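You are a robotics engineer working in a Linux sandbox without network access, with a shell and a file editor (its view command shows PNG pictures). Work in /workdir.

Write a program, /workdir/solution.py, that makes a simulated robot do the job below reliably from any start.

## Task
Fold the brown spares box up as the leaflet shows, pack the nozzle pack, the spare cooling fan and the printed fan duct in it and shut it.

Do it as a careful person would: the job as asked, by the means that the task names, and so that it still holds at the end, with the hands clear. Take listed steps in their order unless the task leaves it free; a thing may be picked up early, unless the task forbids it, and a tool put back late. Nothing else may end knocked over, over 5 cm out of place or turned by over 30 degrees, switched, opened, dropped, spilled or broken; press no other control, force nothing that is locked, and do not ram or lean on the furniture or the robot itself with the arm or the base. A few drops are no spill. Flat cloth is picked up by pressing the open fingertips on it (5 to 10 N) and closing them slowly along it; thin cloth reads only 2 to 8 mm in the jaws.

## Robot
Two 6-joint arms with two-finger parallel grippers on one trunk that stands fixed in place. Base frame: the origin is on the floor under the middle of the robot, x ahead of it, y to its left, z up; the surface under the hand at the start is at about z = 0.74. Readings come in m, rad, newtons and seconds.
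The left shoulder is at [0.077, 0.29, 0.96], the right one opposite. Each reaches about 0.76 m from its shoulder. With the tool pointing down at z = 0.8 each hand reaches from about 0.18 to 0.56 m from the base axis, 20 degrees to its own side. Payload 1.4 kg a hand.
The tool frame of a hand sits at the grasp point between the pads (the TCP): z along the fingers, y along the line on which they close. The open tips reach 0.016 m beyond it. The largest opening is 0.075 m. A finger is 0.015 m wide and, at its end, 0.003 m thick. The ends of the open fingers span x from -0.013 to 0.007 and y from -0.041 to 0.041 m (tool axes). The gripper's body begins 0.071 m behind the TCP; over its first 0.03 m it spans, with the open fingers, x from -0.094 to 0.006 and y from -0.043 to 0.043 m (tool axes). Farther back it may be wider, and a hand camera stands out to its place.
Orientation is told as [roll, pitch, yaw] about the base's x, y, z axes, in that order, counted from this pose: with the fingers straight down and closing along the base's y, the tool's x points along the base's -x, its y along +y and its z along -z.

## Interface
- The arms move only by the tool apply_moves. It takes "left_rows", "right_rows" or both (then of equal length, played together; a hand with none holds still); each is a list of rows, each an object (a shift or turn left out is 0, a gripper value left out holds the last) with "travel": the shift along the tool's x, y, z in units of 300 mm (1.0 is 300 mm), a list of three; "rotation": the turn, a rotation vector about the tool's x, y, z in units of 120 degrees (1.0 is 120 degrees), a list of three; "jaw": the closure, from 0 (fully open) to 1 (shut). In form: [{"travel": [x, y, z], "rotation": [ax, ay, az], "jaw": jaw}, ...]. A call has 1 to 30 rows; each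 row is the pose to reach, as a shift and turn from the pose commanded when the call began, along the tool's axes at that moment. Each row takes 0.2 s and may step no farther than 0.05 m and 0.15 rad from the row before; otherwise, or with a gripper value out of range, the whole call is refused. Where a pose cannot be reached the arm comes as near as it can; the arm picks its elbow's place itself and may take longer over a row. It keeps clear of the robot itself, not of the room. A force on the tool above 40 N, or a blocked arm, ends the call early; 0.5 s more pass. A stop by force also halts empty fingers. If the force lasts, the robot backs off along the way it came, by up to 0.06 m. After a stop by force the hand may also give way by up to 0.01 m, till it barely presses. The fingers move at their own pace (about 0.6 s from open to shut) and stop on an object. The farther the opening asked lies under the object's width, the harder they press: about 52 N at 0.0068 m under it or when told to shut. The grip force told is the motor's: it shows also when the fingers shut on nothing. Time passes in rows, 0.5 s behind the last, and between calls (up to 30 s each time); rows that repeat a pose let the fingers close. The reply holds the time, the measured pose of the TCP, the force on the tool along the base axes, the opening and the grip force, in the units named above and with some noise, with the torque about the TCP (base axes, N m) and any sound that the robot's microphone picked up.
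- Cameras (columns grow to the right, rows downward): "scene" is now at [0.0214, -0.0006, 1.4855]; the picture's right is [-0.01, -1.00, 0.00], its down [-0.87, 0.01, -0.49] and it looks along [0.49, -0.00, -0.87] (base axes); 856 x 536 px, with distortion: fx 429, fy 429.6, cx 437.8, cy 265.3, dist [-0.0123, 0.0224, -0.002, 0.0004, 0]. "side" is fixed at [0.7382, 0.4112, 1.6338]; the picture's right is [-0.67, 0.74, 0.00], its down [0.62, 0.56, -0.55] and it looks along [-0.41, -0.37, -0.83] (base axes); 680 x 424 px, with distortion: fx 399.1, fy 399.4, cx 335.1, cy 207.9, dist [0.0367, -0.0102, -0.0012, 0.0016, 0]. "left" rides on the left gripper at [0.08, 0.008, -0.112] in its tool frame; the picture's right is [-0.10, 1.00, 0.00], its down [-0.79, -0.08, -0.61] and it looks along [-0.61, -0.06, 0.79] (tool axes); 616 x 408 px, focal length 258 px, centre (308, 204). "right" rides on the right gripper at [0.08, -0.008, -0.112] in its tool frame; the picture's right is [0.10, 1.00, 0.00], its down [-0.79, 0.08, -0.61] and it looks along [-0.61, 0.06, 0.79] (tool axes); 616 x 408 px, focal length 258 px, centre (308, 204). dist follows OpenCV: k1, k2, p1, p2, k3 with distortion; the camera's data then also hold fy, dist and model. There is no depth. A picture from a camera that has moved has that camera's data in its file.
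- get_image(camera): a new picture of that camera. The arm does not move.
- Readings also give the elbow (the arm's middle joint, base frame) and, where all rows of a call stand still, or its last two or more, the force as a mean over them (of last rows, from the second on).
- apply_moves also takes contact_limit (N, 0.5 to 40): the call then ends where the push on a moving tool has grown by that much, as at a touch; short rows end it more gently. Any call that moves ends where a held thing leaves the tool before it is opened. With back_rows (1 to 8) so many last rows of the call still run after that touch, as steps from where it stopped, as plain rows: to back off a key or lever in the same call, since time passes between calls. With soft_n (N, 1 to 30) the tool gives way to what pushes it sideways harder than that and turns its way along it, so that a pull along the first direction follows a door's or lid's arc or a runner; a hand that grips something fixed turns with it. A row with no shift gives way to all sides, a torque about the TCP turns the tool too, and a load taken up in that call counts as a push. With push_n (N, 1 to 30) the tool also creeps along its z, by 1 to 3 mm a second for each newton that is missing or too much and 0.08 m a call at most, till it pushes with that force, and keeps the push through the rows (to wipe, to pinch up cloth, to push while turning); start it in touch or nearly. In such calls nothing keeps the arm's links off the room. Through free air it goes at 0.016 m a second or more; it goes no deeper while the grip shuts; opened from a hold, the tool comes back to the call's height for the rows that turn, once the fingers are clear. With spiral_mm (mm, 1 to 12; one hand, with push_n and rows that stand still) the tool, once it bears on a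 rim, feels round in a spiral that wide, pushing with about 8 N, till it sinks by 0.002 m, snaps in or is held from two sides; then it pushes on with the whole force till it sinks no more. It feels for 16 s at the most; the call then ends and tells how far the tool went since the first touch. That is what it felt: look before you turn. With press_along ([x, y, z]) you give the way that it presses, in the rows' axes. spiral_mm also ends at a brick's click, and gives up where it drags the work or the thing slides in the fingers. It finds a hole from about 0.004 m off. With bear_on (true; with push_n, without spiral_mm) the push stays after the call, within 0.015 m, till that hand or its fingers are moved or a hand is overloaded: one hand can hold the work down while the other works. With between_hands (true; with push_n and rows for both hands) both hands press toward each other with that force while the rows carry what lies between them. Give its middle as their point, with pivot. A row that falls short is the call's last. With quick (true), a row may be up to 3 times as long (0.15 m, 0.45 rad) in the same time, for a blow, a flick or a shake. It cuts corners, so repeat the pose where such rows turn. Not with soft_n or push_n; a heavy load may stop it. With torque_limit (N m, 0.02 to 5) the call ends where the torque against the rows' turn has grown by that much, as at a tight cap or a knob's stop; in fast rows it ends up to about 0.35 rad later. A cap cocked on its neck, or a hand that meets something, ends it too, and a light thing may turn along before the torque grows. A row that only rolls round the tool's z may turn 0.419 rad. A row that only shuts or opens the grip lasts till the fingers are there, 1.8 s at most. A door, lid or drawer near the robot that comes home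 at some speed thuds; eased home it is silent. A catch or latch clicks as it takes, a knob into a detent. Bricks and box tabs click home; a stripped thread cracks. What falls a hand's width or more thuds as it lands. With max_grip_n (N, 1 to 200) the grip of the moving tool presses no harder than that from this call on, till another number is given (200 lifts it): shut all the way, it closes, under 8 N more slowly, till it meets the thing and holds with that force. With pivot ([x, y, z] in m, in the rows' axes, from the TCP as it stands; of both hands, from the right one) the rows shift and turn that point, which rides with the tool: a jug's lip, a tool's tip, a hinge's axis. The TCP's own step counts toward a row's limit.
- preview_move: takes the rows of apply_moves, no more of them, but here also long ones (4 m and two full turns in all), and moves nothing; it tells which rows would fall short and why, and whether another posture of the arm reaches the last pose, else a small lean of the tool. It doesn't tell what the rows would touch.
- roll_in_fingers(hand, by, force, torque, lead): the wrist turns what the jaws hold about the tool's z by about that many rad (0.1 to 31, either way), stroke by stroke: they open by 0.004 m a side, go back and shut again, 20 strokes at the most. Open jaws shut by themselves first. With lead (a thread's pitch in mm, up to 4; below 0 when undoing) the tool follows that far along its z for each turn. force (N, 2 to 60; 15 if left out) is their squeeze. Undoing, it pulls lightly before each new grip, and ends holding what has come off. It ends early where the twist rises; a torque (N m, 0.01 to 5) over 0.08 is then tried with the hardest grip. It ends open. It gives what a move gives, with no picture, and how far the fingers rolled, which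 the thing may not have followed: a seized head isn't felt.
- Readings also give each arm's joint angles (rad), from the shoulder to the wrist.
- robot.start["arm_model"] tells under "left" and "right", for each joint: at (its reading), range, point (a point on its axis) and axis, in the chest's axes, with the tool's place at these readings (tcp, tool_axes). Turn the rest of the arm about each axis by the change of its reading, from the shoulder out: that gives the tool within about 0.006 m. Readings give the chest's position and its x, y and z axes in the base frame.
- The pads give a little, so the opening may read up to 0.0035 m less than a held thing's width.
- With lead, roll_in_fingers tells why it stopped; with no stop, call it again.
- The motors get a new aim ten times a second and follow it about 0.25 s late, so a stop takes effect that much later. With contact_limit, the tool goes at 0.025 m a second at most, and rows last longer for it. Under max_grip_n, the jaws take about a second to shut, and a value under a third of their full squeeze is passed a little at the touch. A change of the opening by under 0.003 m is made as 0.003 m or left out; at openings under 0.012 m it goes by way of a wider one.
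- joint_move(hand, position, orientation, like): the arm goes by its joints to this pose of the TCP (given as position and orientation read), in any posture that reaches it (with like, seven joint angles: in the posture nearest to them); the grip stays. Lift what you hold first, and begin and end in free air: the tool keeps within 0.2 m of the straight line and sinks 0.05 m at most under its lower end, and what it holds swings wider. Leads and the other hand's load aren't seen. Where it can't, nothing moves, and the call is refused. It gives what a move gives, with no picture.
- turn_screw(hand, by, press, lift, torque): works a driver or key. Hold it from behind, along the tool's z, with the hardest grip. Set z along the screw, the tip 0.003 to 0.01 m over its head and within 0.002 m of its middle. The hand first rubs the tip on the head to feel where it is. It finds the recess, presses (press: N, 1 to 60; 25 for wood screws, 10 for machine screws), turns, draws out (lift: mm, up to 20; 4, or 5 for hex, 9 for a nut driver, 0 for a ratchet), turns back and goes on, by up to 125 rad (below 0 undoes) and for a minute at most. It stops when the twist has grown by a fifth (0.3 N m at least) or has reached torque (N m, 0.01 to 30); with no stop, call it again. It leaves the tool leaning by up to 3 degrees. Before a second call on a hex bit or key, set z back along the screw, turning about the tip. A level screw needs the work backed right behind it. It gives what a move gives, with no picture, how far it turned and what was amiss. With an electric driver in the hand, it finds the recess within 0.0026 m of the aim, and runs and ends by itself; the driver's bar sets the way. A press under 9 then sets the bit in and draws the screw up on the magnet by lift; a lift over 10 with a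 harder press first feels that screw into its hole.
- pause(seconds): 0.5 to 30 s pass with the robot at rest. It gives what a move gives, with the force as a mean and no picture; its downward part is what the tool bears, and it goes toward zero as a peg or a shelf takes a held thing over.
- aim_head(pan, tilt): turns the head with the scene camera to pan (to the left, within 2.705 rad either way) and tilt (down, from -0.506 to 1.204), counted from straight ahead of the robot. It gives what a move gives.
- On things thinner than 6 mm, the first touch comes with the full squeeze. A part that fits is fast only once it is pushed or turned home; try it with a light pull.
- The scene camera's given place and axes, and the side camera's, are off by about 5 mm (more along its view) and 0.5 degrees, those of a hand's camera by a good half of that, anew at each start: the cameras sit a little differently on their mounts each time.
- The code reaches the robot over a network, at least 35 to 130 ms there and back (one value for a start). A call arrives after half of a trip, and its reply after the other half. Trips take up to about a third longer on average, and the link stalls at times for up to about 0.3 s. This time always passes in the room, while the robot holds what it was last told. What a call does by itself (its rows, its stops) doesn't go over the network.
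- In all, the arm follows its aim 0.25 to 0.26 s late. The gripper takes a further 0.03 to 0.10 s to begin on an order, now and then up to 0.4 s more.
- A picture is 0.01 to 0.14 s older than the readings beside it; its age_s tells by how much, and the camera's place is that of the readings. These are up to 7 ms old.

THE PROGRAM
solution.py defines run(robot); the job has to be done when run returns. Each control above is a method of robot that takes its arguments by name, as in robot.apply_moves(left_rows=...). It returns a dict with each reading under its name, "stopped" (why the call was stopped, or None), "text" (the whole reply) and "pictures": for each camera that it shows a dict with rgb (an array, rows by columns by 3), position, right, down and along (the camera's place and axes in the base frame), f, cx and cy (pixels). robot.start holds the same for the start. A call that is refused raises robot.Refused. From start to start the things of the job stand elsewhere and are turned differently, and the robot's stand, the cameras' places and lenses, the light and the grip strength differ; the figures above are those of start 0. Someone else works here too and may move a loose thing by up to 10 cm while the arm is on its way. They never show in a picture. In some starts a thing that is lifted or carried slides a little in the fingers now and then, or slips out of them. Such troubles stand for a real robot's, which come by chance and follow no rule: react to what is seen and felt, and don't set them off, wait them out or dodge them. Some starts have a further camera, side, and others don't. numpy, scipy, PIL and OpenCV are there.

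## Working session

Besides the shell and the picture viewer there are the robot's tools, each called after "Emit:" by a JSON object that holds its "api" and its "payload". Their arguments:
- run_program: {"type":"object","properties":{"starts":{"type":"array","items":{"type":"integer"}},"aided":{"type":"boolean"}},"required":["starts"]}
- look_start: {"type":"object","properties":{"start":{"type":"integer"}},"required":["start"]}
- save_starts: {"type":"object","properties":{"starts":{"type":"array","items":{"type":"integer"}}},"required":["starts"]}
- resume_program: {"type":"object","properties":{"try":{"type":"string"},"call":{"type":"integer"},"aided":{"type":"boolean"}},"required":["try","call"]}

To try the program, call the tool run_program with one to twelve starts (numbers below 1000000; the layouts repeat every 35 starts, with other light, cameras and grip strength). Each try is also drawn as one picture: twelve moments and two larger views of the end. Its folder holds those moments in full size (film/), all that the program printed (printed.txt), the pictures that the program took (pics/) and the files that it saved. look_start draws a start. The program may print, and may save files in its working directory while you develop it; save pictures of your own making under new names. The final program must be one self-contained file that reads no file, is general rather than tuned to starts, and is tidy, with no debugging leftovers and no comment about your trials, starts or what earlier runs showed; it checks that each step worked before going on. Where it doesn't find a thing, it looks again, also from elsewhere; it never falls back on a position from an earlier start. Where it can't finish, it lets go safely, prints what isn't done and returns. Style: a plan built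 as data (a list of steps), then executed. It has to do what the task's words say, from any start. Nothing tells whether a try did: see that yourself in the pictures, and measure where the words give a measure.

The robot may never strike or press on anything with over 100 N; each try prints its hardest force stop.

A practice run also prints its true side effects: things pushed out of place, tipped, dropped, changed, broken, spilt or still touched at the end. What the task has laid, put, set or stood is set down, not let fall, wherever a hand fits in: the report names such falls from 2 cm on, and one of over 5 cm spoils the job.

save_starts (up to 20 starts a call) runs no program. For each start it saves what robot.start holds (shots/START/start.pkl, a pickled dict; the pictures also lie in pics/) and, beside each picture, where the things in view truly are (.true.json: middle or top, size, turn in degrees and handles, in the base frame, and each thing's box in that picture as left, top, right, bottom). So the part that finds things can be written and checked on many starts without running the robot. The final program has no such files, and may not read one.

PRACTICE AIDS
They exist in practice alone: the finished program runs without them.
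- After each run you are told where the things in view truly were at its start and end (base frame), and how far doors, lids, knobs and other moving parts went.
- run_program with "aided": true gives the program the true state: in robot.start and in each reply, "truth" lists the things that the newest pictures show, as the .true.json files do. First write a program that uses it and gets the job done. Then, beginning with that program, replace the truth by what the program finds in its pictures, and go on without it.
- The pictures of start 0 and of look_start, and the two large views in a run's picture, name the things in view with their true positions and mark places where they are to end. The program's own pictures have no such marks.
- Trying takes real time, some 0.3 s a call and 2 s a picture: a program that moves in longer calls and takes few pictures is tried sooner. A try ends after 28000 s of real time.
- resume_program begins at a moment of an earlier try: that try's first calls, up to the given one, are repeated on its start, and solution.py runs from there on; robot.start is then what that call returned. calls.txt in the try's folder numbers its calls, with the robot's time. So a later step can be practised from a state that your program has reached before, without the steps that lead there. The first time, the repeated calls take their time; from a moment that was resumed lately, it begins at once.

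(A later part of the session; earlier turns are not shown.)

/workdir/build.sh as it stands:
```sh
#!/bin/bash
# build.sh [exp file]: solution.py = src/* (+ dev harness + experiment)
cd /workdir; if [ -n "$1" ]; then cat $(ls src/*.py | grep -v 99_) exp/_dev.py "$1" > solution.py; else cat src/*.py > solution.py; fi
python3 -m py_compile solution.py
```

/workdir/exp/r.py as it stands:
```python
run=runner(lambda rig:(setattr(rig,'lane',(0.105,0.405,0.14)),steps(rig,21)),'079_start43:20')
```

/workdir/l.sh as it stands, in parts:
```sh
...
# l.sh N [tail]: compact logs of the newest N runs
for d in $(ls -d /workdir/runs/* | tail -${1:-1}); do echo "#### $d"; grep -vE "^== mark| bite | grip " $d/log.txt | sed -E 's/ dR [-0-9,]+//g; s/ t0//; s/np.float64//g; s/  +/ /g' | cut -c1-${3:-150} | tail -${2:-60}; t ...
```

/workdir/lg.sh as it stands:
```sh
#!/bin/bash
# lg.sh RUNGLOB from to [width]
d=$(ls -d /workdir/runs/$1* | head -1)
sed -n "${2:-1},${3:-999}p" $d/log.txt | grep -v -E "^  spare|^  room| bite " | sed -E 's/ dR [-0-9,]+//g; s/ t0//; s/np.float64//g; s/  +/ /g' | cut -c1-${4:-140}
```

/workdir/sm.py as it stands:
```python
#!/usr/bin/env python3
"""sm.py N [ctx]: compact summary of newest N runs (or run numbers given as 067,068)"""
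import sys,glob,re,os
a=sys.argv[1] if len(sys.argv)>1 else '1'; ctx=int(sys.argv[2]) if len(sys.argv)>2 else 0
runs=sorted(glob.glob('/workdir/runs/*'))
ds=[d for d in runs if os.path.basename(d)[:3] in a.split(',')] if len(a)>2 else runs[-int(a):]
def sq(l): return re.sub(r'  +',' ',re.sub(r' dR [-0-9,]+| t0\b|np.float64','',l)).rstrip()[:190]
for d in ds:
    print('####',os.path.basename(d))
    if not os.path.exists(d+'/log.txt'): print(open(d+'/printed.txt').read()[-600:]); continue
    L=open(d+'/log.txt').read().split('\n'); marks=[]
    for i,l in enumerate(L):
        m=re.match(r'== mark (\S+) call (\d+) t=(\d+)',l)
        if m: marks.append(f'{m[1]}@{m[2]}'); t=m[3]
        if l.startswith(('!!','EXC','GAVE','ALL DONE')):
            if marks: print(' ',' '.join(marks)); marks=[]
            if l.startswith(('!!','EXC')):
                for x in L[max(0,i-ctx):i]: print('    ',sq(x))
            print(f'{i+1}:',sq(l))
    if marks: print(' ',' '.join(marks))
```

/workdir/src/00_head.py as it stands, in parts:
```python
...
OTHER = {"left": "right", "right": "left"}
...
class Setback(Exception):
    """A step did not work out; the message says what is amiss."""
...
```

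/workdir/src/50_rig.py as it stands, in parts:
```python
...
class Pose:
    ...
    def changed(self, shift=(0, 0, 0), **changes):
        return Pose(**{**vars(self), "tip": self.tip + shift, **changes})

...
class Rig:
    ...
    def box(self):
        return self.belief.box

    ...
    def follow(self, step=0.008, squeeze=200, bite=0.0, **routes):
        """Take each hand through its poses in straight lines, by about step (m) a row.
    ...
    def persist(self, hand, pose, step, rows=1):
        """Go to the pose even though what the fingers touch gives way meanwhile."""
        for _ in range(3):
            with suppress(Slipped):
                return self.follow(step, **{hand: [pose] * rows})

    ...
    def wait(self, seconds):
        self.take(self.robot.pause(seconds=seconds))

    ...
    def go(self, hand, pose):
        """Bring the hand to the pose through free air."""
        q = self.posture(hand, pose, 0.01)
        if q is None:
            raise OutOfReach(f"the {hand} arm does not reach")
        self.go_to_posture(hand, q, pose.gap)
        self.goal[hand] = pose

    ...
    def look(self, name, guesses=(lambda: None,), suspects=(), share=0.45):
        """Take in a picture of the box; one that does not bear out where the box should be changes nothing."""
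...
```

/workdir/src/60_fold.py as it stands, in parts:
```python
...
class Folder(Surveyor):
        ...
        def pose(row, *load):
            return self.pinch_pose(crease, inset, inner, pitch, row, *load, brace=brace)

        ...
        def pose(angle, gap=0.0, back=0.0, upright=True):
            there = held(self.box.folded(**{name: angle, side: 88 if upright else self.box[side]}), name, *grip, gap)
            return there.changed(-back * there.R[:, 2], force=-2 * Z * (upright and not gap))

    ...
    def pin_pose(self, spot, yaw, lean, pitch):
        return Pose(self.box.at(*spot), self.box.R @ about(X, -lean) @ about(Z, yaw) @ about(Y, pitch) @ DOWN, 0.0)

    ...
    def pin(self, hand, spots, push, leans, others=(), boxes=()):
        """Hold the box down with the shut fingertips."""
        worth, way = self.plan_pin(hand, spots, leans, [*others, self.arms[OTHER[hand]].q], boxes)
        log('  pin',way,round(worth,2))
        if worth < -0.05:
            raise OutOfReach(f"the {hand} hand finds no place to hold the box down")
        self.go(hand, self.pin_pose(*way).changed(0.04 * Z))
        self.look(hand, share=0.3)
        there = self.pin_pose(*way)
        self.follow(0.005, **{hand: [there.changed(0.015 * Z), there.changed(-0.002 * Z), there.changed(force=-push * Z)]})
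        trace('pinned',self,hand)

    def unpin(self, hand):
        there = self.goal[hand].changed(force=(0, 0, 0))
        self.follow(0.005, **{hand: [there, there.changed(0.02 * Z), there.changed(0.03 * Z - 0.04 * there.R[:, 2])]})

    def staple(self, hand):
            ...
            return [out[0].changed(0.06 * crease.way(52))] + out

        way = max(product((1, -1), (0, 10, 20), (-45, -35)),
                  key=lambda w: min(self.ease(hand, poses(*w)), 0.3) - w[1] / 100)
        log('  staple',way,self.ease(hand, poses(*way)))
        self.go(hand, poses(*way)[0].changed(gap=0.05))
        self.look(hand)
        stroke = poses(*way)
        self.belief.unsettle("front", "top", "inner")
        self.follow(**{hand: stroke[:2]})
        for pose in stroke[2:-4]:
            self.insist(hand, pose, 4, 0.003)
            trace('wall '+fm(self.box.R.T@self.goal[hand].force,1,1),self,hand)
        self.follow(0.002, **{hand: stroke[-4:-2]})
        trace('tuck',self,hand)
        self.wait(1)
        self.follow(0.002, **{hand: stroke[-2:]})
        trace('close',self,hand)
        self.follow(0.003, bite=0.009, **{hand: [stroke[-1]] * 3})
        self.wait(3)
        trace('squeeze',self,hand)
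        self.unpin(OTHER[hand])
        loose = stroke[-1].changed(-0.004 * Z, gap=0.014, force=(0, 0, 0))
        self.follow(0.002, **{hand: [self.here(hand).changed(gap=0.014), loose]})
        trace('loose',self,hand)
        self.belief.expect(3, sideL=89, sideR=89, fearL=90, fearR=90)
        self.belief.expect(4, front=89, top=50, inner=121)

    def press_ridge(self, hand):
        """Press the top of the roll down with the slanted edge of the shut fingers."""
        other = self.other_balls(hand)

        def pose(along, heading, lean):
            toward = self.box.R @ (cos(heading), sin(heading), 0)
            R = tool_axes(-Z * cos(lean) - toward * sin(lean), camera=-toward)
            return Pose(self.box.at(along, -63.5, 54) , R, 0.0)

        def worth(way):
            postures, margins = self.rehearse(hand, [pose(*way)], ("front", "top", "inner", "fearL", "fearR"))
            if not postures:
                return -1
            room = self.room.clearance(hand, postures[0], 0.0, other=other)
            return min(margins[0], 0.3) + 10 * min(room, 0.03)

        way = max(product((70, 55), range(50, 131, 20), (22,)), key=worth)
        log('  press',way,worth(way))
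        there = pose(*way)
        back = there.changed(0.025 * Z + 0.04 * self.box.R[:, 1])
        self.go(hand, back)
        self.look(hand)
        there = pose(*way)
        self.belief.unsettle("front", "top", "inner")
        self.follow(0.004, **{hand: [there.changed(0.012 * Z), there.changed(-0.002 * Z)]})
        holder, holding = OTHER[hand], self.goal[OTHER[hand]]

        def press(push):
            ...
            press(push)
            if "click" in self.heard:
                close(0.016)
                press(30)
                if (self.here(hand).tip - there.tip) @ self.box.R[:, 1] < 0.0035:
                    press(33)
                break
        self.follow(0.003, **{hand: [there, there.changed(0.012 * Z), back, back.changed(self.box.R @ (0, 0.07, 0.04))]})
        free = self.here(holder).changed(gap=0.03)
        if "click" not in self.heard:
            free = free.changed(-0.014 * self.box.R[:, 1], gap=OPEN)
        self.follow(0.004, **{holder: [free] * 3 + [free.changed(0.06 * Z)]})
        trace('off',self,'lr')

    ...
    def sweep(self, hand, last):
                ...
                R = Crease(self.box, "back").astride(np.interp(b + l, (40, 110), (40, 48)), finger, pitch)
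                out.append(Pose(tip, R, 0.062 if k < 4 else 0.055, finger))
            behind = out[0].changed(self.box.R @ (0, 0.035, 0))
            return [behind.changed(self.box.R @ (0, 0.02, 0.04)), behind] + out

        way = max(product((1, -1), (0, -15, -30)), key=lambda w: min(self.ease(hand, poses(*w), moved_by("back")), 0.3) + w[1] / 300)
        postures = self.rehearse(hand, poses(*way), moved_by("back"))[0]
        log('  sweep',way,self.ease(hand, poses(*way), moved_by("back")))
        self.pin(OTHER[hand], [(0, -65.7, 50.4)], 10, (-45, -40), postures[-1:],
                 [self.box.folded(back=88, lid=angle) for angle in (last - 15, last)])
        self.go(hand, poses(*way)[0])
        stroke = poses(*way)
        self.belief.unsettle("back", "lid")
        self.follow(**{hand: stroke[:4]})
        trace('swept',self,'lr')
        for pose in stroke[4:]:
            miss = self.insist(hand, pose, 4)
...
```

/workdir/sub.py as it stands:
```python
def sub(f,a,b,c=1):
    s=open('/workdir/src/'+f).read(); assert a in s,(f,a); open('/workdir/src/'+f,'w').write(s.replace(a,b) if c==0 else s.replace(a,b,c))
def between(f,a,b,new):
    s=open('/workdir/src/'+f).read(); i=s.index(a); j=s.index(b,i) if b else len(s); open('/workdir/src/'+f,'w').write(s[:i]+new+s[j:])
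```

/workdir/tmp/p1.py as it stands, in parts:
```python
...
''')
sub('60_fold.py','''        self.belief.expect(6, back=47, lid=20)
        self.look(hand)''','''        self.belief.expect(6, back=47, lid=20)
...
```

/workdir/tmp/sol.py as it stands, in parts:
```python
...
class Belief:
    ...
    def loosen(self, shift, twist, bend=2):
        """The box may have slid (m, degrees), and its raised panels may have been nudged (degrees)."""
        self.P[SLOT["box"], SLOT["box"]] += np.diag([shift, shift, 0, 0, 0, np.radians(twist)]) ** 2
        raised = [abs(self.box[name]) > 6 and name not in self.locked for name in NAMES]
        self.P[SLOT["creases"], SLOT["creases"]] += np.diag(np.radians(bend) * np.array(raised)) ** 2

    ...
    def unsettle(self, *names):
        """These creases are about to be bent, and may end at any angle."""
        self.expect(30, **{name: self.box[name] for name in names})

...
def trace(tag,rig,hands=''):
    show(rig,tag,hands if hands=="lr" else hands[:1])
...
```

Emit:
{"api": "run_program", "payload": {"starts": [45,46,52,55,56,58], "aided": true}}

```text
start 45: the program ran to its end; ended at 1486 s after 501 calls; force stops 1, the hardest at 40 N; side effects: none; picture: runs/082_start45/film.png
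truly, at the start (base frame, m): brown spares box middle [0.447, 0.241, 0.741], turned 3.0 degrees; nozzle pack middle [0.376, -0.058, 0.758], turned 1.0 degrees; brown spares box inside top [0.447, 0.242, 0.743], turned 3.0 degrees; spare cooling fan middle [0.381, -0.228, 0.759], turned 1.0 degrees; printed fan duct middle [0.378, -0.143, 0.759], turned 1.0 degrees; spares order board middle [0.379, -0.148, 0.744], turned 1.0 degrees; brown spares box left front ear middle [0.342, 0.139, 0.741], turned to -0.0 degrees (shut 90.0, open 0.0); brown spares box left side middle [0.336, 0.234, 0.741], turned to -0.0 degrees (shut 90.0, open 0.0); brown spares box front wall middle [0.452, 0.147, 0.741], turned to -0.0 degrees (shut 90.0, open 0.0); brown spares box wall top middle [0.454, 0.119, 0.741], turned to -0.0 degrees (shut 90.0, open 0.0); brown spares box inner wall middle [0.456, 0.092, 0.741], turned to 0.0 degrees (shut 90.0, open 0.0); brown spares box left back ear middle [0.33, 0.327, 0.741], turned to 0.0 degrees (shut 90.0, open 0.0); brown spares box back wall middle [0.441, 0.334, 0.741], turned to -0.0 degrees (shut 90.0, open 0.0); brown spares box right front ear middle [0.563, 0.153, 0.741], turned to -0.0 degrees (shut 90.0, open 0.0); brown spares box right side middle [0.558, 0.247, 0.741], turned to -0.0 degrees (shut 90.0, open 0.0); brown spares box left lid wing middle [0.335, 0.42, 0.741], turned to 0.0 degrees (shut 90.0, open 0.0)
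truly, at the end (base frame, m): brown spares box middle [0.388, 0.138, 0.741], turned 6.0 degrees; nozzle pack middle [0.389, 0.113, 0.752], turned 5.0 degrees; brown spares box inside top [0.388, 0.14, 0.743], turned 6.0 degrees; spare cooling fan middle [0.416, 0.174, 0.753], turned 95.0 degrees; printed fan duct middle [0.353, 0.173, 0.753], turned 93.0 degrees; brown spares box left back ear middle [0.323, 0.198, 0.766], turned to 89.4 degrees (shut 90.0, open 0.0); brown spares box back wall middle [0.381, 0.208, 0.766], turned to 87.6 degrees (shut 90.0, open 0.0); brown spares box right back ear middle [0.44, 0.21, 0.766], turned to 89.4 degrees (shut 90.0, open 0.0); brown spares box lid middle [0.387, 0.145, 0.787], turned to 95.3 degrees (shut 90.0, open 0.0); brown spares box left lid wing middle [0.309, 0.136, 0.769], turned to 100.4 degrees (shut 90.0, open 0.0); brown spares box left side middle [0.302, 0.13, 0.766], turned to 89.8 degrees (shut 90.0, open 0.0); spares order board middle [0.38, -0.148, 0.744], turned 1.0 degrees; brown spares box right lid wing middle [0.466, 0.151, 0.769], turned to 100.4 degrees (shut 90.0, open 0.0); brown spares box right side middle [0.474, 0.147, 0.766], turned to 89.8 degrees (shut 90.0, open 0.0)
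truly, parts that move: brown spares box left front ear turns from 90 (shut) to 0 (open) degrees: -0 at the start, -14.9 to 155.1 on the way, 89.6 at the end; brown spares box left side turns from 90 (shut) to 0 (open) degrees: -0 at the start, -0 to 141.5 on the way, 89.8 at the end; brown spares box front wall turns from 90 (shut) to 0 (open) degrees: -0 at the start, -0.1 to 91 on the way, 89.4 at the end; brown spares box wall top turns from 90 (shut) to 0 (open) degrees: -0 at the start, -0.1 to 93.9 on the way, 92 at the end; brown spares box inner wall turns from 90 (shut) to 0 (open) degrees: 0 at the start, 0 to 155 on the way, 87.2 at the end; brown spares box left back ear turns from 90 (shut) to 0 (open) degrees: 0 at the start, -14.9 to 154 on the way, 89.4 at the end; brown spares box back wall turns from 90 (shut) to 0 (open) degrees: -0 at the start, -1.2 to 90.6 on the way, 87.6 at the end; brown spares box right front ear turns from 90 (shut) to 0 (open) degrees: -0 at the start, -49 to 154.2 on the way, 89.6 at the end
fold an ear in: the fingers have missed the card

start 46: the program ran to its end; ended at 1461 s after 483 calls; force stops 0; side effects: none; picture: runs/082_start46/film.png
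truly, at the start (base frame, m): brown spares box middle [0.388, 0.117, 0.741], turned 13.0 degrees; nozzle pack middle [0.534, -0.338, 0.758], turned -171.0 degrees; brown spares box inside top [0.387, 0.119, 0.743], turned 13.0 degrees; spare cooling fan middle [0.508, -0.17, 0.759], turned -171.0 degrees; printed fan duct middle [0.521, -0.254, 0.759], turned -171.0 degrees; brown spares box left side middle [0.28, 0.092, 0.741], turned to -0.0 degrees (shut 90.0, open 0.0); brown spares box left front ear middle [0.302, -0.001, 0.741], turned to -0.0 degrees (shut 90.0, open 0.0); brown spares box left back ear middle [0.258, 0.183, 0.741], turned to 0.0 degrees (shut 90.0, open 0.0); brown spares box front wall middle [0.409, 0.026, 0.741], turned to -0.0 degrees (shut 90.0, open 0.0); brown spares box wall top middle [0.416, -0.001, 0.741], turned to -0.0 degrees (shut 90.0, open 0.0); brown spares box inner wall middle [0.422, -0.028, 0.741], turned to 0.0 degrees (shut 90.0, open 0.0); brown spares box back wall middle [0.366, 0.209, 0.741], turned to -0.0 degrees (shut 90.0, open 0.0); brown spares box left lid wing middle [0.247, 0.274, 0.741], turned to 0.0 degrees (shut 90.0, open 0.0); brown spares box right side middle [0.496, 0.143, 0.741], turned to -0.0 degrees (shut 90.0, open 0.0); brown spares box right front ear middle [0.518, 0.051, 0.741], turned to -0.0 degrees (shut 90.0, open 0.0); brown spares box lid middle [0.346, 0.295, 0.741], turned to -0.0 degrees (shut 90.0, open 0.0)
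truly, at the end (base frame, m): brown spares box middle [0.409, 0.141, 0.741], turned 0.0 degrees; nozzle pack middle [0.406, 0.115, 0.752], turned 0.0 degrees; brown spares box inside top [0.409, 0.143, 0.743], turned 0.0 degrees; spare cooling fan middle [0.44, 0.17, 0.753], turned -90.0 degrees; printed fan duct middle [0.376, 0.172, 0.753], turned -179.0 degrees; brown spares box left back ear middle [0.35, 0.207, 0.766], turned to 89.4 degrees (shut 90.0, open 0.0); brown spares box back wall middle [0.409, 0.211, 0.766], turned to 87.5 degrees (shut 90.0, open 0.0); brown spares box right back ear middle [0.468, 0.207, 0.766], turned to 89.4 degrees (shut 90.0, open 0.0); spares order board middle [0.52, -0.249, 0.744], turned -172.0 degrees; brown spares box left lid wing middle [0.33, 0.145, 0.772], turned to 98.8 degrees (shut 90.0, open 0.0); brown spares box lid middle [0.409, 0.148, 0.79], turned to 93.1 degrees (shut 90.0, open 0.0); brown spares box left side middle [0.322, 0.141, 0.766], turned to 89.8 degrees (shut 90.0, open 0.0); yellow towel middle [0.625, 0.639, 0.765], its own corners [[0.655, 0.739, 0.748], [0.555, 0.658, 0.741], [0.599, 0.518, 0.743], [0.674, 0.686, 0.755]], 20% lying open; brown spares box right lid wing middle [0.488, 0.146, 0.772], turned to 100.5 degrees (shut 90.0, open 0.0)
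truly, parts that move: brown spares box left side turns from 90 (shut) to 0 (open) degrees: -0 at the start, -0 to 144 on the way, 89.8 at the end; brown spares box left front ear turns from 90 (shut) to 0 (open) degrees: -0 at the start, -17.4 to 153.9 on the way, 89.6 at the end; brown spares box left back ear turns from 90 (shut) to 0 (open) degrees: 0 at the start, -17.7 to 154.3 on the way, 89.4 at the end; brown spares box front wall turns from 90 (shut) to 0 (open) degrees: -0 at the start, -0.2 to 90.6 on the way, 89.4 at the end; brown spares box wall top turns from 90 (shut) to 0 (open) degrees: -0 at the start, -0.3 to 89.8 on the way, 87.7 at the end; brown spares box inner wall turns from 90 (shut) to 0 (open) degrees: 0 at the start, 0 to 154.6 on the way, 91.5 at the end; brown spares box back wall turns from 90 (shut) to 0 (open) degrees: -0 at the start, -1.5 to 90.6 on the way, 87.5 at the end; brown spares box left lid wing turns from 90 (shut) to 0 (open) degrees: 0 at the start, 0 to 166.6 on the way, 98.8 at the end

start 52: the program ran to its end; ended at 1377 s after 466 calls; force stops 0; side effects: none; picture: runs/082_start52/film.png
truly, at the start (base frame, m): brown spares box middle [0.494, 0.134, 0.741], turned 25.0 degrees; nozzle pack middle [0.429, -0.167, 0.758], turned 25.0 degrees; brown spares box inside top [0.494, 0.136, 0.743], turned 25.0 degrees; spare cooling fan middle [0.5, -0.321, 0.759], turned 25.0 degrees; printed fan duct middle [0.464, -0.244, 0.759], turned 25.0 degrees; spares order board middle [0.466, -0.249, 0.744], turned 25.0 degrees; brown spares box left front ear middle [0.434, 0.001, 0.741], turned to -0.0 degrees (shut 90.0, open 0.0); brown spares box left side middle [0.394, 0.087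, 0.741], turned to -0.0 degrees (shut 90.0, open 0.0); brown spares box left back ear middle [0.354, 0.172, 0.741], turned to 0.0 degrees (shut 90.0, open 0.0); brown spares box left lid wing middle [0.325, 0.26, 0.741], turned to 0.0 degrees (shut 90.0, open 0.0); brown spares box inner wall middle [0.557, -0.001, 0.741], turned to 0.0 degrees (shut 90.0, open 0.0); brown spares box wall top middle [0.546, 0.024, 0.741], turned to -0.0 degrees (shut 90.0, open 0.0); brown spares box front wall middle [0.534, 0.049, 0.741], turned to -0.0 degrees (shut 90.0, open 0.0); brown spares box back wall middle [0.455, 0.219, 0.741], turned to -0.0 degrees (shut 90.0, open 0.0); brown spares box lid middle [0.417, 0.299, 0.741], turned to -0.0 degrees (shut 90.0, open 0.0); brown spares box lid flap middle [0.382, 0.375, 0.741], turned to 0.0 degrees (shut 90.0, open 0.0)
truly, at the end (base frame, m): brown spares box middle [0.394, 0.145, 0.741], turned 3.0 degrees; nozzle pack middle [0.372, 0.111, 0.752], turned -177.0 degrees; brown spares box inside top [0.394, 0.146, 0.743], turned 3.0 degrees; spare cooling fan middle [0.429, 0.153, 0.753], turned 95.0 degrees; printed fan duct middle [0.361, 0.18, 0.753], turned -176.0 degrees; brown spares box left back ear middle [0.331, 0.207, 0.766], turned to 89.7 degrees (shut 90.0, open 0.0); brown spares box back wall middle [0.39, 0.215, 0.766], turned to 87.7 degrees (shut 90.0, open 0.0); spares order board middle [0.468, -0.249, 0.744], turned 25.0 degrees; brown spares box right back ear middle [0.449, 0.214, 0.766], turned to 89.7 degrees (shut 90.0, open 0.0); brown spares box lid middle [0.393, 0.152, 0.787], turned to 95.3 degrees (shut 90.0, open 0.0); brown spares box left lid wing middle [0.314, 0.145, 0.769], turned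 to 98.8 degrees (shut 90.0, open 0.0); brown spares box left side middle [0.307, 0.14, 0.766], turned to 89.8 degrees (shut 90.0, open 0.0); brown spares box right lid wing middle [0.472, 0.154, 0.769], turned to 100.4 degrees (shut 90.0, open 0.0); brown spares box right side middle [0.48, 0.15, 0.766], turned to 89.8 degrees (shut 90.0, open 0.0)
truly, parts that move: brown spares box left front ear turns from 90 (shut) to 0 (open) degrees: -0 at the start, -34.2 to 152.4 on the way, 89.6 at the end; brown spares box left side turns from 90 (shut) to 0 (open) degrees: -0 at the start, -0 to 150 on the way, 89.8 at the end; brown spares box left back ear turns from 90 (shut) to 0 (open) degrees: 0 at the start, -34.6 to 154.4 on the way, 89.7 at the end; brown spares box left lid wing turns from 90 (shut) to 0 (open) degrees: 0 at the start, 0 to 166.3 on the way, 98.8 at the end; brown spares box inner wall turns from 90 (shut) to 0 (open) degrees: 0 at the start, 0 to 154.9 on the way, 86.9 at the end; brown spares box wall top turns from 90 (shut) to 0 (open) degrees: -0 at the start, -0.3 to 94.2 on the way, 92.2 at the end; brown spares box front wall turns from 90 (shut) to 0 (open) degrees: -0 at the start, -0.1 to 90.6 on the way, 89.4 at the end; brown spares box back wall turns from 90 (shut) to 0 (open) degrees: -0 at the start, -1.4 to 90.6 on the way, 87.7 at the end

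start 55: the program ran to its end; ended at 1520 s after 507 calls; force stops 0; side effects: none; picture: runs/082_start55/film.png
truly, at the start (base frame, m): brown spares box middle [0.383, 0.153, 0.741], turned 21.0 degrees; nozzle pack middle [0.484, -0.141, 0.758], turned 49.0 degrees; brown spares box inside top [0.382, 0.155, 0.743], turned 21.0 degrees; spare cooling fan middle [0.612, -0.253, 0.759], turned 49.0 degrees; printed fan duct middle [0.548, -0.197, 0.759], turned 49.0 degrees; brown spares box left side middle [0.279, 0.114, 0.741], turned to 0.0 degrees (shut 90.0, open 0.0); brown spares box left front ear middle [0.312, 0.025, 0.741], turned to -0.0 degrees (shut 90.0, open 0.0); brown spares box front wall middle [0.416, 0.065, 0.741], turned to -0.0 degrees (shut 90.0, open 0.0); brown spares box left back ear middle [0.246, 0.201, 0.741], turned to 0.0 degrees (shut 90.0, open 0.0); brown spares box wall top middle [0.426, 0.039, 0.741], turned to -0.0 degrees (shut 90.0, open 0.0); brown spares box back wall middle [0.35, 0.241, 0.741], turned to -0.0 degrees (shut 90.0, open 0.0); brown spares box inner wall middle [0.435, 0.014, 0.741], turned to -0.0 degrees (shut 90.0, open 0.0); brown spares box right side middle [0.487, 0.192, 0.741], turned to -0.0 degrees (shut 90.0, open 0.0); brown spares box right front ear middle [0.52, 0.103, 0.741], turned to -0.0 degrees (shut 90.0, open 0.0); brown spares box left lid wing middle [0.224, 0.291, 0.741], turned to 0.0 degrees (shut 90.0, open 0.0); brown spares box lid middle [0.319, 0.324, 0.741], turned to -0.0 degrees (shut 90.0, open 0.0)
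truly, at the end (base frame, m): brown spares box middle [0.388, 0.133, 0.741], turned 4.0 degrees; nozzle pack middle [0.39, 0.11, 0.752], turned -176.0 degrees; brown spares box inside top [0.388, 0.135, 0.743], turned 4.0 degrees; spare cooling fan middle [0.417, 0.163, 0.753], turned 93.0 degrees; printed fan duct middle [0.356, 0.168, 0.753], turned -179.0 degrees; brown spares box left back ear middle [0.325, 0.195, 0.766], turned to 89.5 degrees (shut 90.0, open 0.0); brown spares box back wall middle [0.384, 0.203, 0.766], turned to 87.7 degrees (shut 90.0, open 0.0); brown spares box right back ear middle [0.443, 0.202, 0.766], turned to 89.5 degrees (shut 90.0, open 0.0); brown spares box lid middle [0.388, 0.14, 0.787], turned to 95.3 degrees (shut 90.0, open 0.0); brown spares box left lid wing middle [0.309, 0.133, 0.769], turned to 100.1 degrees (shut 90.0, open 0.0); brown spares box left side middle [0.302, 0.127, 0.766], turned to 89.8 degrees (shut 90.0, open 0.0); brown spares box right lid wing middle [0.467, 0.143, 0.769], turned to 100.4 degrees (shut 90.0, open 0.0); brown spares box right side middle [0.475, 0.138, 0.766], turned to 90.3 degrees (shut 90.0, open 0.0)
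truly, parts that move: brown spares box left side turns from 90 (shut) to 0 (open) degrees: 0 at the start, 0 to 146.7 on the way, 89.8 at the end; brown spares box left front ear turns from 90 (shut) to 0 (open) degrees: -0 at the start, -27.9 to 153.6 on the way, 89.6 at the end; brown spares box front wall turns from 90 (shut) to 0 (open) degrees: -0 at the start, -0.5 to 90.7 on the way, 89.4 at the end; brown spares box left back ear turns from 90 (shut) to 0 (open) degrees: 0 at the start, -27.9 to 154.4 on the way, 89.5 at the end; brown spares box wall top turns from 90 (shut) to 0 (open) degrees: -0 at the start, -0.2 to 93.8 on the way, 91.9 at the end; brown spares box back wall turns from 90 (shut) to 0 (open) degrees: -0 at the start, -1.9 to 90.6 on the way, 87.7 at the end; brown spares box inner wall turns from 90 (shut) to 0 (open) degrees: -0 at the start, -0 to 154.8 on the way, 87.2 at the end; brown spares box right side turns from 90 (shut) to 0 (open) degrees: -0 at the start, -0 to 152 on the way, 90.3 at the end

start 56: the program ran to its end; ended at 2078 s after 718 calls; force stops 0; side effects: none; picture: runs/082_start56/film.png
truly, at the start (base frame, m): brown spares box middle [0.391, 0.098, 0.741], turned -22.0 degrees; nozzle pack middle [0.469, -0.228, 0.758], turned 69.0 degrees; brown spares box inside top [0.392, 0.099, 0.743], turned -22.0 degrees; spare cooling fan middle [0.628, -0.288, 0.759], turned 69.0 degrees; printed fan duct middle [0.549, -0.258, 0.759], turned 69.0 degrees; brown spares box left front ear middle [0.253, 0.051, 0.741], turned to -0.0 degrees (shut 90.0, open 0.0); brown spares box left side middle [0.288, 0.139, 0.741], turned to -0.0 degrees (shut 90.0, open 0.0); brown spares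 box front wall middle [0.356, 0.011, 0.741], turned to -0.0 degrees (shut 90.0, open 0.0); brown spares box wall top middle [0.346, -0.015, 0.741], turned to -0.0 degrees (shut 90.0, open 0.0); brown spares box inner wall middle [0.336, -0.041, 0.741], turned to 0.0 degrees (shut 90.0, open 0.0); brown spares box left back ear middle [0.323, 0.226, 0.741], turned to 0.0 degrees (shut 90.0, open 0.0); brown spares box back wall middle [0.426, 0.185, 0.741], turned to -0.0 degrees (shut 90.0, open 0.0); brown spares box right front ear middle [0.459, -0.032, 0.741], turned to -0.0 degrees (shut 90.0, open 0.0); brown spares box right side middle [0.494, 0.056, 0.741], turned to -0.0 degrees (shut 90.0, open 0.0); brown spares box left lid wing middle [0.367, 0.307, 0.741], turned to 0.0 degrees (shut 90.0, open 0.0); brown spares box lid middle [0.459, 0.267, 0.741], turned to -0.0 degrees (shut 90.0, open 0.0)
truly, at the end (base frame, m): brown spares box middle [0.405, 0.074, 0.741], turned 13.0 degrees; nozzle pack middle [0.434, 0.063, 0.752], turned -154.0 degrees; brown spares box inside top [0.405, 0.076, 0.743], turned 13.0 degrees; spare cooling fan middle [0.446, 0.124, 0.753], turned -169.0 degrees; printed fan duct middle [0.37, 0.108, 0.753], turned -158.0 degrees; brown spares box left lid wing middle [0.299, 0.191, 0.838], turned to 99.2 degrees (shut 90.0, open 0.0); brown spares box lid flap middle [0.365, 0.255, 0.888], turned to 63.0 degrees (shut 90.0, open 0.0); brown spares box lid middle [0.373, 0.219, 0.823], turned to 0.7 degrees (shut 90.0, open 0.0); brown spares box left back ear middle [0.334, 0.126, 0.766], turned to 89.6 degrees (shut 90.0, open 0.0); brown spares box left side middle [0.321, 0.056, 0.766], turned to 90.1 degrees (shut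 90.0, open 0.0); brown spares box right lid wing middle [0.452, 0.225, 0.838], turned to 100.9 degrees (shut 90.0, open 0.0); brown spares box back wall middle [0.387, 0.159, 0.759], turned to 45.6 degrees (shut 90.0, open 0.0); brown spares box wall top middle [0.42, 0.01, 0.79], turned to 91.1 degrees (shut 90.0, open 0.0); brown spares box left front ear middle [0.364, -0.002, 0.766], turned to 89.6 degrees (shut 90.0, open 0.0); brown spares box right back ear middle [0.449, 0.151, 0.766], turned to 90.3 degrees (shut 90.0, open 0.0); brown spares box inner wall middle [0.419, 0.014, 0.766], turned to 88.0 degrees (shut 90.0, open 0.0)
truly, parts that move: brown spares box left front ear turns from 90 (shut) to 0 (open) degrees: -0 at the start, -15 to 155 on the way, 89.6 at the end; brown spares box left side turns from 90 (shut) to 0 (open) degrees: -0 at the start, -0 to 142 on the way, 90.1 at the end; brown spares box front wall turns from 90 (shut) to 0 (open) degrees: -0 at the start, -0.1 to 90.8 on the way, 89.4 at the end; brown spares box wall top turns from 90 (shut) to 0 (open) degrees: -0 at the start, -0.1 to 93.9 on the way, 91.1 at the end; brown spares box inner wall turns from 90 (shut) to 0 (open) degrees: 0 at the start, 0 to 155.1 on the way, 88 at the end; brown spares box left back ear turns from 90 (shut) to 0 (open) degrees: 0 at the start, -15 to 154.3 on the way, 89.6 at the end; brown spares box back wall turns from 90 (shut) to 0 (open) degrees: -0 at the start, -1.4 to 90.5 on the way, 45.6 at the end; brown spares box right front ear turns from 90 (shut) to 0 (open) degrees: -0 at the start, -52.2 to 154.1 on the way, 89.6 at the end
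stand the back wall up: the back wall does not stay up
shut the lid: the box is not as it was thought to be
shut the lid: the box is not as it was thought to be
shut the lid: the box is not as it was thought to be
shut the lid: the box is not as it was thought to be
shut the lid: the box is not as it was thought to be

start 58: the program ran to its end; ended at 1482 s after 484 calls; force stops 1, the hardest at 40 N; side effects: none; picture: runs/082_start58/film.png
truly, at the start (base frame, m): brown spares box middle [0.432, 0.263, 0.741], turned -28.0 degrees; nozzle pack middle [0.557, -0.033, 0.758], turned -45.0 degrees; brown spares box inside top [0.433, 0.264, 0.743], turned -28.0 degrees; spare cooling fan middle [0.437, -0.153, 0.759], turned -45.0 degrees; printed fan duct middle [0.497, -0.093, 0.759], turned -45.0 degrees; brown spares box left front ear middle [0.29, 0.23, 0.741], turned to -0.0 degrees (shut 90.0, open 0.0); brown spares box front wall middle [0.389, 0.18, 0.741], turned to -0.0 degrees (shut 90.0, open 0.0); brown spares box wall top middle [0.376, 0.155, 0.741], turned to -0.0 degrees (shut 90.0, open 0.0); brown spares box inner wall middle [0.363, 0.131, 0.741], turned to 0.0 degrees (shut 90.0, open 0.0); brown spares box left side middle [0.334, 0.314, 0.741], turned to -0.0 degrees (shut 90.0, open 0.0); brown spares box right front ear middle [0.486, 0.127, 0.741], turned to -0.0 degrees (shut 90.0, open 0.0); brown spares box left back ear middle [0.377, 0.397, 0.741], turned to 0.0 degrees (shut 90.0, open 0.0); brown spares box back wall middle [0.476, 0.346, 0.741], turned to -0.0 degrees (shut 90.0, open 0.0); brown spares box right side middle [0.531, 0.211, 0.741], turned to -0.0 degrees (shut 90.0, open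 0.0); spares order board middle [0.493, -0.097, 0.744], turned -45.0 degrees; brown spares box right back ear middle [0.574, 0.294, 0.741], turned to 0.0 degrees (shut 90.0, open 0.0)
truly, at the end (base frame, m): brown spares box middle [0.409, 0.145, 0.741], turned 1.0 degrees; nozzle pack middle [0.41, 0.121, 0.752], turned 1.0 degrees; brown spares box inside top [0.409, 0.147, 0.743], turned 1.0 degrees; spare cooling fan middle [0.443, 0.175, 0.753], turned 0.0 degrees; printed fan duct middle [0.378, 0.18, 0.753], turned 90.0 degrees; brown spares box left back ear middle [0.348, 0.21, 0.766], turned to 89.4 degrees (shut 90.0, open 0.0); brown spares box back wall middle [0.407, 0.215, 0.766], turned to 87.6 degrees (shut 90.0, open 0.0); brown spares box right back ear middle [0.467, 0.212, 0.766], turned to 89.4 degrees (shut 90.0, open 0.0); brown spares box lid middle [0.409, 0.152, 0.788], turned to 94.6 degrees (shut 90.0, open 0.0); brown spares box left lid wing middle [0.33, 0.148, 0.77], turned to 99.9 degrees (shut 90.0, open 0.0); brown spares box left side middle [0.322, 0.144, 0.766], turned to 89.7 degrees (shut 90.0, open 0.0); brown spares box right lid wing middle [0.488, 0.152, 0.77], turned to 99.4 degrees (shut 90.0, open 0.0); brown spares box right side middle [0.495, 0.147, 0.766], turned to 89.7 degrees (shut 90.0, open 0.0)
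truly, parts that move: brown spares box left front ear turns from 90 (shut) to 0 (open) degrees: -0 at the start, -16.9 to 154.3 on the way, 89.6 at the end; brown spares box front wall turns from 90 (shut) to 0 (open) degrees: -0 at the start, -0.1 to 90.6 on the way, 89.5 at the end; brown spares box wall top turns from 90 (shut) to 0 (open) degrees: -0 at the start, -0 to 83.1 on the way, 78.4 at the end; brown spares box inner wall turns from 90 (shut) to 0 (open) degrees: 0 at the start, 0 to 154.8 on the way, 100.6 at the end; brown spares box left side turns from 90 (shut) to 0 (open) degrees: -0 at the start, -0 to 142.3 on the way, 89.7 at the end; brown spares box right front ear turns from 90 (shut) to 0 (open) degrees: -0 at the start, -44.2 to 153.6 on the way, 89.6 at the end; brown spares box left back ear turns from 90 (shut) to 0 (open) degrees: 0 at the start, -16.9 to 154.3 on the way, 89.4 at the end; brown spares box back wall turns from 90 (shut) to 0 (open) degrees: -0 at the start, -1.9 to 90.6 on the way, 87.6 at the end
```

```bash
cd /workdir && ./sm.py 082 | grep -v -E "^  [0-9]+@"
```

```text
#### 082_start45
146: !! SETBACK the fingers have missed the card grip_card < bend_ear < fold_ear
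390: ALL DONE
#### 082_start46
376: ALL DONE
#### 082_start52
361: ALL DONE
#### 082_start55
391: ALL DONE
#### 082_start56
310: !! SETBACK the back wall does not stay up stand_lid
393: !! SETBACK the box is not as it was thought to be look < shut_lid
424: !! SETBACK the box is not as it was thought to be look < shut_lid
455: !! SETBACK the box is not as it was thought to be look < shut_lid
486: !! SETBACK the box is not as it was thought to be look < shut_lid
518: !! SETBACK the box is not as it was thought to be look < shut_lid
520: EXC RuntimeError('too many setbacks') setback_log:2450 < carry_out:2334 < steps:2455 < <lambda>:2458
#### 082_start58
374: ALL DONE
```

```bash
cd /workdir && for s in 58 46; do grep -B7 -A3 "heard: click" runs/082_start$s/log.txt | sed -E 's/ dR [-0-9,]+//g; s/ F [^g]*g/ g/g; s/ t0//'| cut -c1-150; done; ./lg.sh 082_start56 290 330 150 | sed -E 's/ F [^|]*\|//g'; ./lg.sh 082_start56 366 393 150 | sed -E 's/ F [^|]*\|//g'
```

```text
247 close r:-18,-62,23 e -3,4,5 g11/26 | box 3,2,-0 y-0 inner=126 top=48
249 squeeze r:-18,-63,23 e -3,3,5 g8/51 | box 3,2,1 y-0 inner=122 top=57 back=-2 sideL=88
251 loose r:-15,-62,20 e 0,4,6 g13/5 | box 7,3,1 y1 top=50 fearR=90 back=-0
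  press (55, 70, 22) 0.5920033832934588
    look 253 l 230/283 -3,-1,-0 [24/24] 
256 press 22 l:54,-62,55 e -1,1,4 g0/35 | r:-12,-64,20 e 4,2,6 g15/0 | box 7,2,1 y1 inner=105 top=70
259 press 26 l:52,-62,51 e -3,1,0 g0/36 | r:-13,-62,19 e 2,4,5 g12/9 | box 7,2,-0 y1 
    >> 260 heard: click, click stopped in row 2 (right hand): the held thing left the tool; the commanded pose is now the measured one
263 press 26 l:43,-31,5 e -12,33,-46 g0/35 | r:-15,-67,15 e 1,-1,1 g10/1 | box 8,-1,1 y1 inner=100 top=80
266 press 30 l:41,-30,3 e -14,33,-48 g0/35 | r:-17,-68,13 e -2,-2,-1 g16/0 | box 8,0,-0 y-0 
269 off l:56,48,114 e 1,2,-5 g0/35 | r:-18,-69,70 e -0,-1,-3 g30/0 | box 8,0,1 y-0 
249 close r:-23,-63,16 e -8,3,-2 g10/15 | box 4,0,1 y-0 inner=124 top=53 sideL=90
251 squeeze r:-22,-64,16 e -7,2,-2 g8/50 | box 4,0,1 y-0 top=57
253 loose r:-17,-62,15 e -1,4,1 g14/2 | box 10,0,1 y1 top=48
  press (55, 70, 22) 0.6
    look 255 l 231/279 -4,1,-1 [24/24] 
258 press 22 l:55,-64,54 e -0,-0,3 g0/37 | r:-17,-63,15 e -1,3,1 g14/1 | box 10,0,0 y1 inner=104 top=70
    >> 259 stopped in row 5 (right hand): the held thing left the tool; the commanded pose is now the measured one
    >> 261 heard: click, click
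262 press 26 l:53,-59,50 e -2,4,-1 g0/38 | r:-16,-65,15 e -1,1,1 g10/4 | box 11,0,0 y-0 inner=100 top=80
265 press 30 l:52,-59,46 e -3,5,-5 g0/37 | r:-16,-65,14 e 0,1,0 g16/0 | box 11,0,0 y-0 inner=91 top=90
268 off l:55,49,114 e 0,2,-5 g0/37 | r:-14,-65,71 e 1,-0,-4 g30/0 | box 11,0,0 y-0 
 look 364 r 364/526 0,-0,-0 [33/33] 
365 pinned r:-33,-8,-3 e -3,2,-4 box -2,12,-0 y1 
 look 367 l 252/338 0,-2,0 [23/25] 
369 grip 2.2 l:-9,257,20 e -3,-0,-2 box -1,11,-0 y1 
371 lift l:-8,114,186 e -3,2,-2 r:-29,-11,-3 e 1,-0,-4 box -1,12,-0 y1 flap=50 lid=11 back=64
375 off l:-17,212,159 e -1,1,1 r:-32,-26,65 e -2,-2,-4 box -1,12,-0 y1 flap=63 lid=0
 look 376 l 306/425 0,-2,-0 [26/27] 
== mark 22 call 376 t=1218
-- 23 stand the back wall up @376
 sweep (-1, -30) 0.558207080310865
 pin ((0, -65.7, 50.4), 0, -45, 0) 0.49
 look 378 r 387/554 -0,2,2 [25/37] 
379 pinned r:-20,-94,-2 e -20,-28,-52 box -1,12,-0 y1 
381 swept l:1,144,130 e 1,3,-1 r:-19,-96,-3 e -19,-30,-53 box 2,-20,6 y1 t5 lid=2
383 swept 0.7,-1.9,-0.9 l:1,67,129 e 1,1,-0 r:-19,-96,-3 e -19,-30,-53 box 3,-23,23 y1 t19 back=50
387 swept 0.2,-3.1,-0.6 l:-0,44,93 e -0,-0,-1 r:-19,-96,-3 e -19,-30,-53 box 3,-23,23 y1 t19 top=92 back=61 lid=1
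389 swept 0.0,-3.1,-1.1 l:0,45,87 e 0,-0,0 r:-19,-96,-3 e -19,-30,-53 box 3,-22,19 y0 t16 back=66
392 off l:-1,175,104 e -1,0,-2 r:-1,-95,106 e -1,-1,-3 box 7,1,1 y3 lid=3 back=43
 reseat 192 433 2,-11,-0
 look 394 l 433/527 -4,15,1 [19/19] lid=7/0
!! SETBACK the back wall does not stay up stand_lid
394 at l:-64,105,221 e -6,5,1 r:-5,-84,105 e -1,-1,-3 box 6,7,-0 y2 lid=0
 box 0.96 414,129,740 3
 look 401 l 442/531 4,1,1 [19/19] 
 look 402 l 437/531 -0,0,-0 [19/19] 
 sweep (-1, -15) 0.31934514810969916
 pin ((0, -65.7, 50.4), 0, -45, 0) 0.49
 look 409 r 416/549 -1,3,1 [26/37] 
410 pinned r:-16,-95,-2 e -16,-29,-52 box 0,10,-0 y2 back=31
412 swept l:1,140,131 e 1,2,-1 r:-17,-94,-2 e -17,-29,-52 box 2,-17,5 y2 t4 lid=3
414 swept 0.2,-1.2,-0.4 l:-0,63,127 e -0,1,-2 r:-17,-94,-2 e -17,-29,-52 box 4,-20,23 y1 t19 back=53
416 swept 0.4,-2.3,-1.0 l:0,45,93 e 0,1,-2 r:-17,-95,-2 e -17,-29,-52 box 3,-21,23 y1 t19 back=63 lid=1
419 swept -0.0,-2.6,-0.9 l:0,45,85 e 0,-0,-2 r:-17,-95,-2 e -17,-29,-52 box 3,-20,19 y1 t16 back=69
422 off l:-0,178,106 e -0,3,-1 r:-2,-94,105 e -2,-0,-4 box 9,8,1 y4 lid=2 back=45
 reseat 123 387 12,-1,-0
 look 424 l 387/512 -15,5,-1 [7/16] lid=-17/0
== mark 23 call 424 t=1345
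454 lifted r:13,-348,86 e -1,-0,-2 box -1,15,-0 y1 
 look 456 r 246/358 -3,-0,0 [3/4] lid=-8/0
457 set r:-2,-20,1 e -2,-1,-1 box -1,15,-0 y1 
459 off r:1,-35,97 e 1,-2,-1 box -1,15,-0 y1 
 look 461 r 401/534 1,-1,-1 [27/37] 
== mark 27 call 461 t=1468
-- 28 shut the lid @461
 sweep (-1, -15) 0.35932844523215945
 pin ((0, -65.7, 50.4), 0, -45, 0) 0.38
 look 463 r 312/527 0,-1,-1 [14/37] 
464 pinned r:-18,-95,-3 e -18,-29,-54 box -1,14,-0 y1 
466 swept l:-1,145,127 e -1,3,-3 r:-18,-95,-3 e -18,-29,-54 box 0,-2,6 y2 t4 lid=3 back=50
468 swept 0.1,-1.1,-0.2 l:1,76,128 e 1,1,-1 r:-18,-95,-3 e -18,-29,-54 box 1,-15,1 y2 lid=6 back=75
470 swept 0.3,-2.0,-0.7 l:0,35,88 e 0,-0,-0 r:-18,-95,-3 e -18,-29,-54 box 4,-17,12 y0 t9 back=90
472 swept 0.0,-3.6,-1.8 l:9,36,73 e 9,6,3 r:-18,-95,-3 e -18,-30,-54 box 9,-19,14 y-4 t12 lid=1
 paddle {'pitch': 0}
 look 475 r 83/373 -5,2,-0 [0/0] back=89/61 lid=70/2
 tuck 66,64,88
479 flap -0.2,0.1,-0.1 l:-7,34,57 e -7,3,-12 r:0,-73,68 e 0,-1,-0 box 11,-62,-0 y6 back=63
483 flap -0.2,0.1,-0.3 l:-7,33,58 e -7,2,-11 r:-1,-61,63 e -1,0,-1 box 11,-62,-0 y6 
485 low -0.1,0.2,0.2 l:-7,33,58 e -7,2,-11 r:0,-60,57 e 0,-0,0 box 11,-63,-0 y6 
487 push 5 103 l:-13,37,42 e -13,8,-22 r:-1,-52,60 e -1,8,3 box 11,-63,-0 y6 back=61
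488 out l:-16,37,33 e -16,11,-24 r:-1,-94,63 e -1,-2,-3 box 11,-63,-0 y6 back=58
489 home 118 l:-16,38,33 e -16,12,-18 r:-0,-93,64 e -0,-1,-2 box 11,-63,1 y6 
492 off l:-16,86,72 e -1,-2,-1 r:-0,-93,64 e -0,-1,-2 box 10,-65,-0 y7 
 look 495 r 116/480 -3,9,-0 [0/0] back=86/45 lid=90/1 flap=86/63
!! SETBACK the box is not as it was thought to be look < shut_lid
```

```bash
cd /workdir && python3 - <<'EOF' && ./sm.py 082 | grep -A1 -E "start5[68]" | cut -c1-220
from sub import *
between('60_fold.py','        self.go(hand, self.pin_pose(*way).changed(0.04 * Z))','    def unpin','''        aside = 0.0
        for _ in range(4):
            self.go(hand, self.pin_pose(*way).changed(0.04 * Z))
            self.look(hand, share=0.3)
            there = self.pin_pose(*way).changed(aside * self.box.R[:, 1])
            self.follow(0.005, **{hand: [there.changed(0.015 * Z), there.changed(-0.002 * Z),
                                         there.changed(force=-push * Z)]})
            trace('pinned',self,hand)
            here = self.here(hand).changed(gap=0.0)
            if here.tip[2] > there.tip[2] - 0.012:
                return
            aside -= 0.003 * np.sign((here.tip - there.tip) @ self.box.R[:, 1])
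            self.goal[hand] = here
            self.follow(0.005, **{hand: here.changed(0.09 * Z)})
            self.belief.loosen(0.006, 2)
        raise Setback(f"the {hand} hand slips off the box")

''')
sub('60_fold.py','[(0, -65.7, 50.4)]','[(0, -64.3, 50.4)]')
between('60_fold.py','''        there = pose(*way)
        self.belief.unsettle("front", "top", "inner")''','        free = self.here(holder).changed(gap=0.03)','''        self.belief.unsettle("front", "top", "inner")
        holder, holding = OTHER[hand], self.goal[OTHER[hand]]

        def land(outward):
            here, spot = self.here(hand), pose(*way).changed(-outward * self.box.R[:, 1])
            self.persist(hand, here.changed(max(0, spot.tip[2] + 0.012 - here.tip[2]) * Z, gap=0.0), 0.004)
            self.follow(0.004, **{hand: [spot.changed(0.012 * Z), spot.changed(-0.002 * Z)]})
            return spot

        def press(push):
            self.persist(hand, there.changed(-0.003 * Z, force=-push * Z), 0.003)
            self.wait(2)
            trace('press %d' % push,self,'lr')

        def close(gap):
            self.persist(holder, holding.changed(gap=gap), 0.002, 5)

        there = land(0.0)
        press(22)
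        for gap, push in ((0.0103, 26), (0.0095, 26), (0.0087, 28), (0.0079, 28), (0.0095, 32)):
            if self.here(hand).tip[2] < there.tip[2] - 0.02:
                close(0.014)
                there = land(0.003)
                press(22)
            close(gap)
            press(push)
            if "click" in self.heard:
                close(0.016)
                if (self.here(hand).tip - there.tip) @ self.box.R[:, 1] > 0.003:
                    there = land(0.003)
                press(30)
                press(33)
                break
        self.follow(0.003, **{hand: [there, there.changed(0.012 * Z), back, back.changed(self.box.R @ (0, 0.07, 0.04))]})
''')
EOF
```

```text
#### 082_start56
  0@6 1@19 2@24 3@56 4@64 5@65 6@76 7@84 8@108 9@124 10@131 11@147 12@164 13@180 14@197 15@205 16@229 17@236 18@288 19@304 20@337 21@361 22@376
--
#### 082_start58
  0@6 1@19 2@24 3@51 4@59 5@60 6@72 7@80 8@96 9@120 10@120 11@135 12@152 13@168 14@185 15@193 16@217 17@224 18@275 19@299 20@331 21@355 22@371 23@391 24@392 25@404 26@417 27@443 28@484
```

```bash
cd /workdir && echo "run=runner(lambda rig:steps(rig,18,18),'082_start58:17')" > exp/r.py; ./build.sh exp/r.py && echo ok
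```

```text
ok
```

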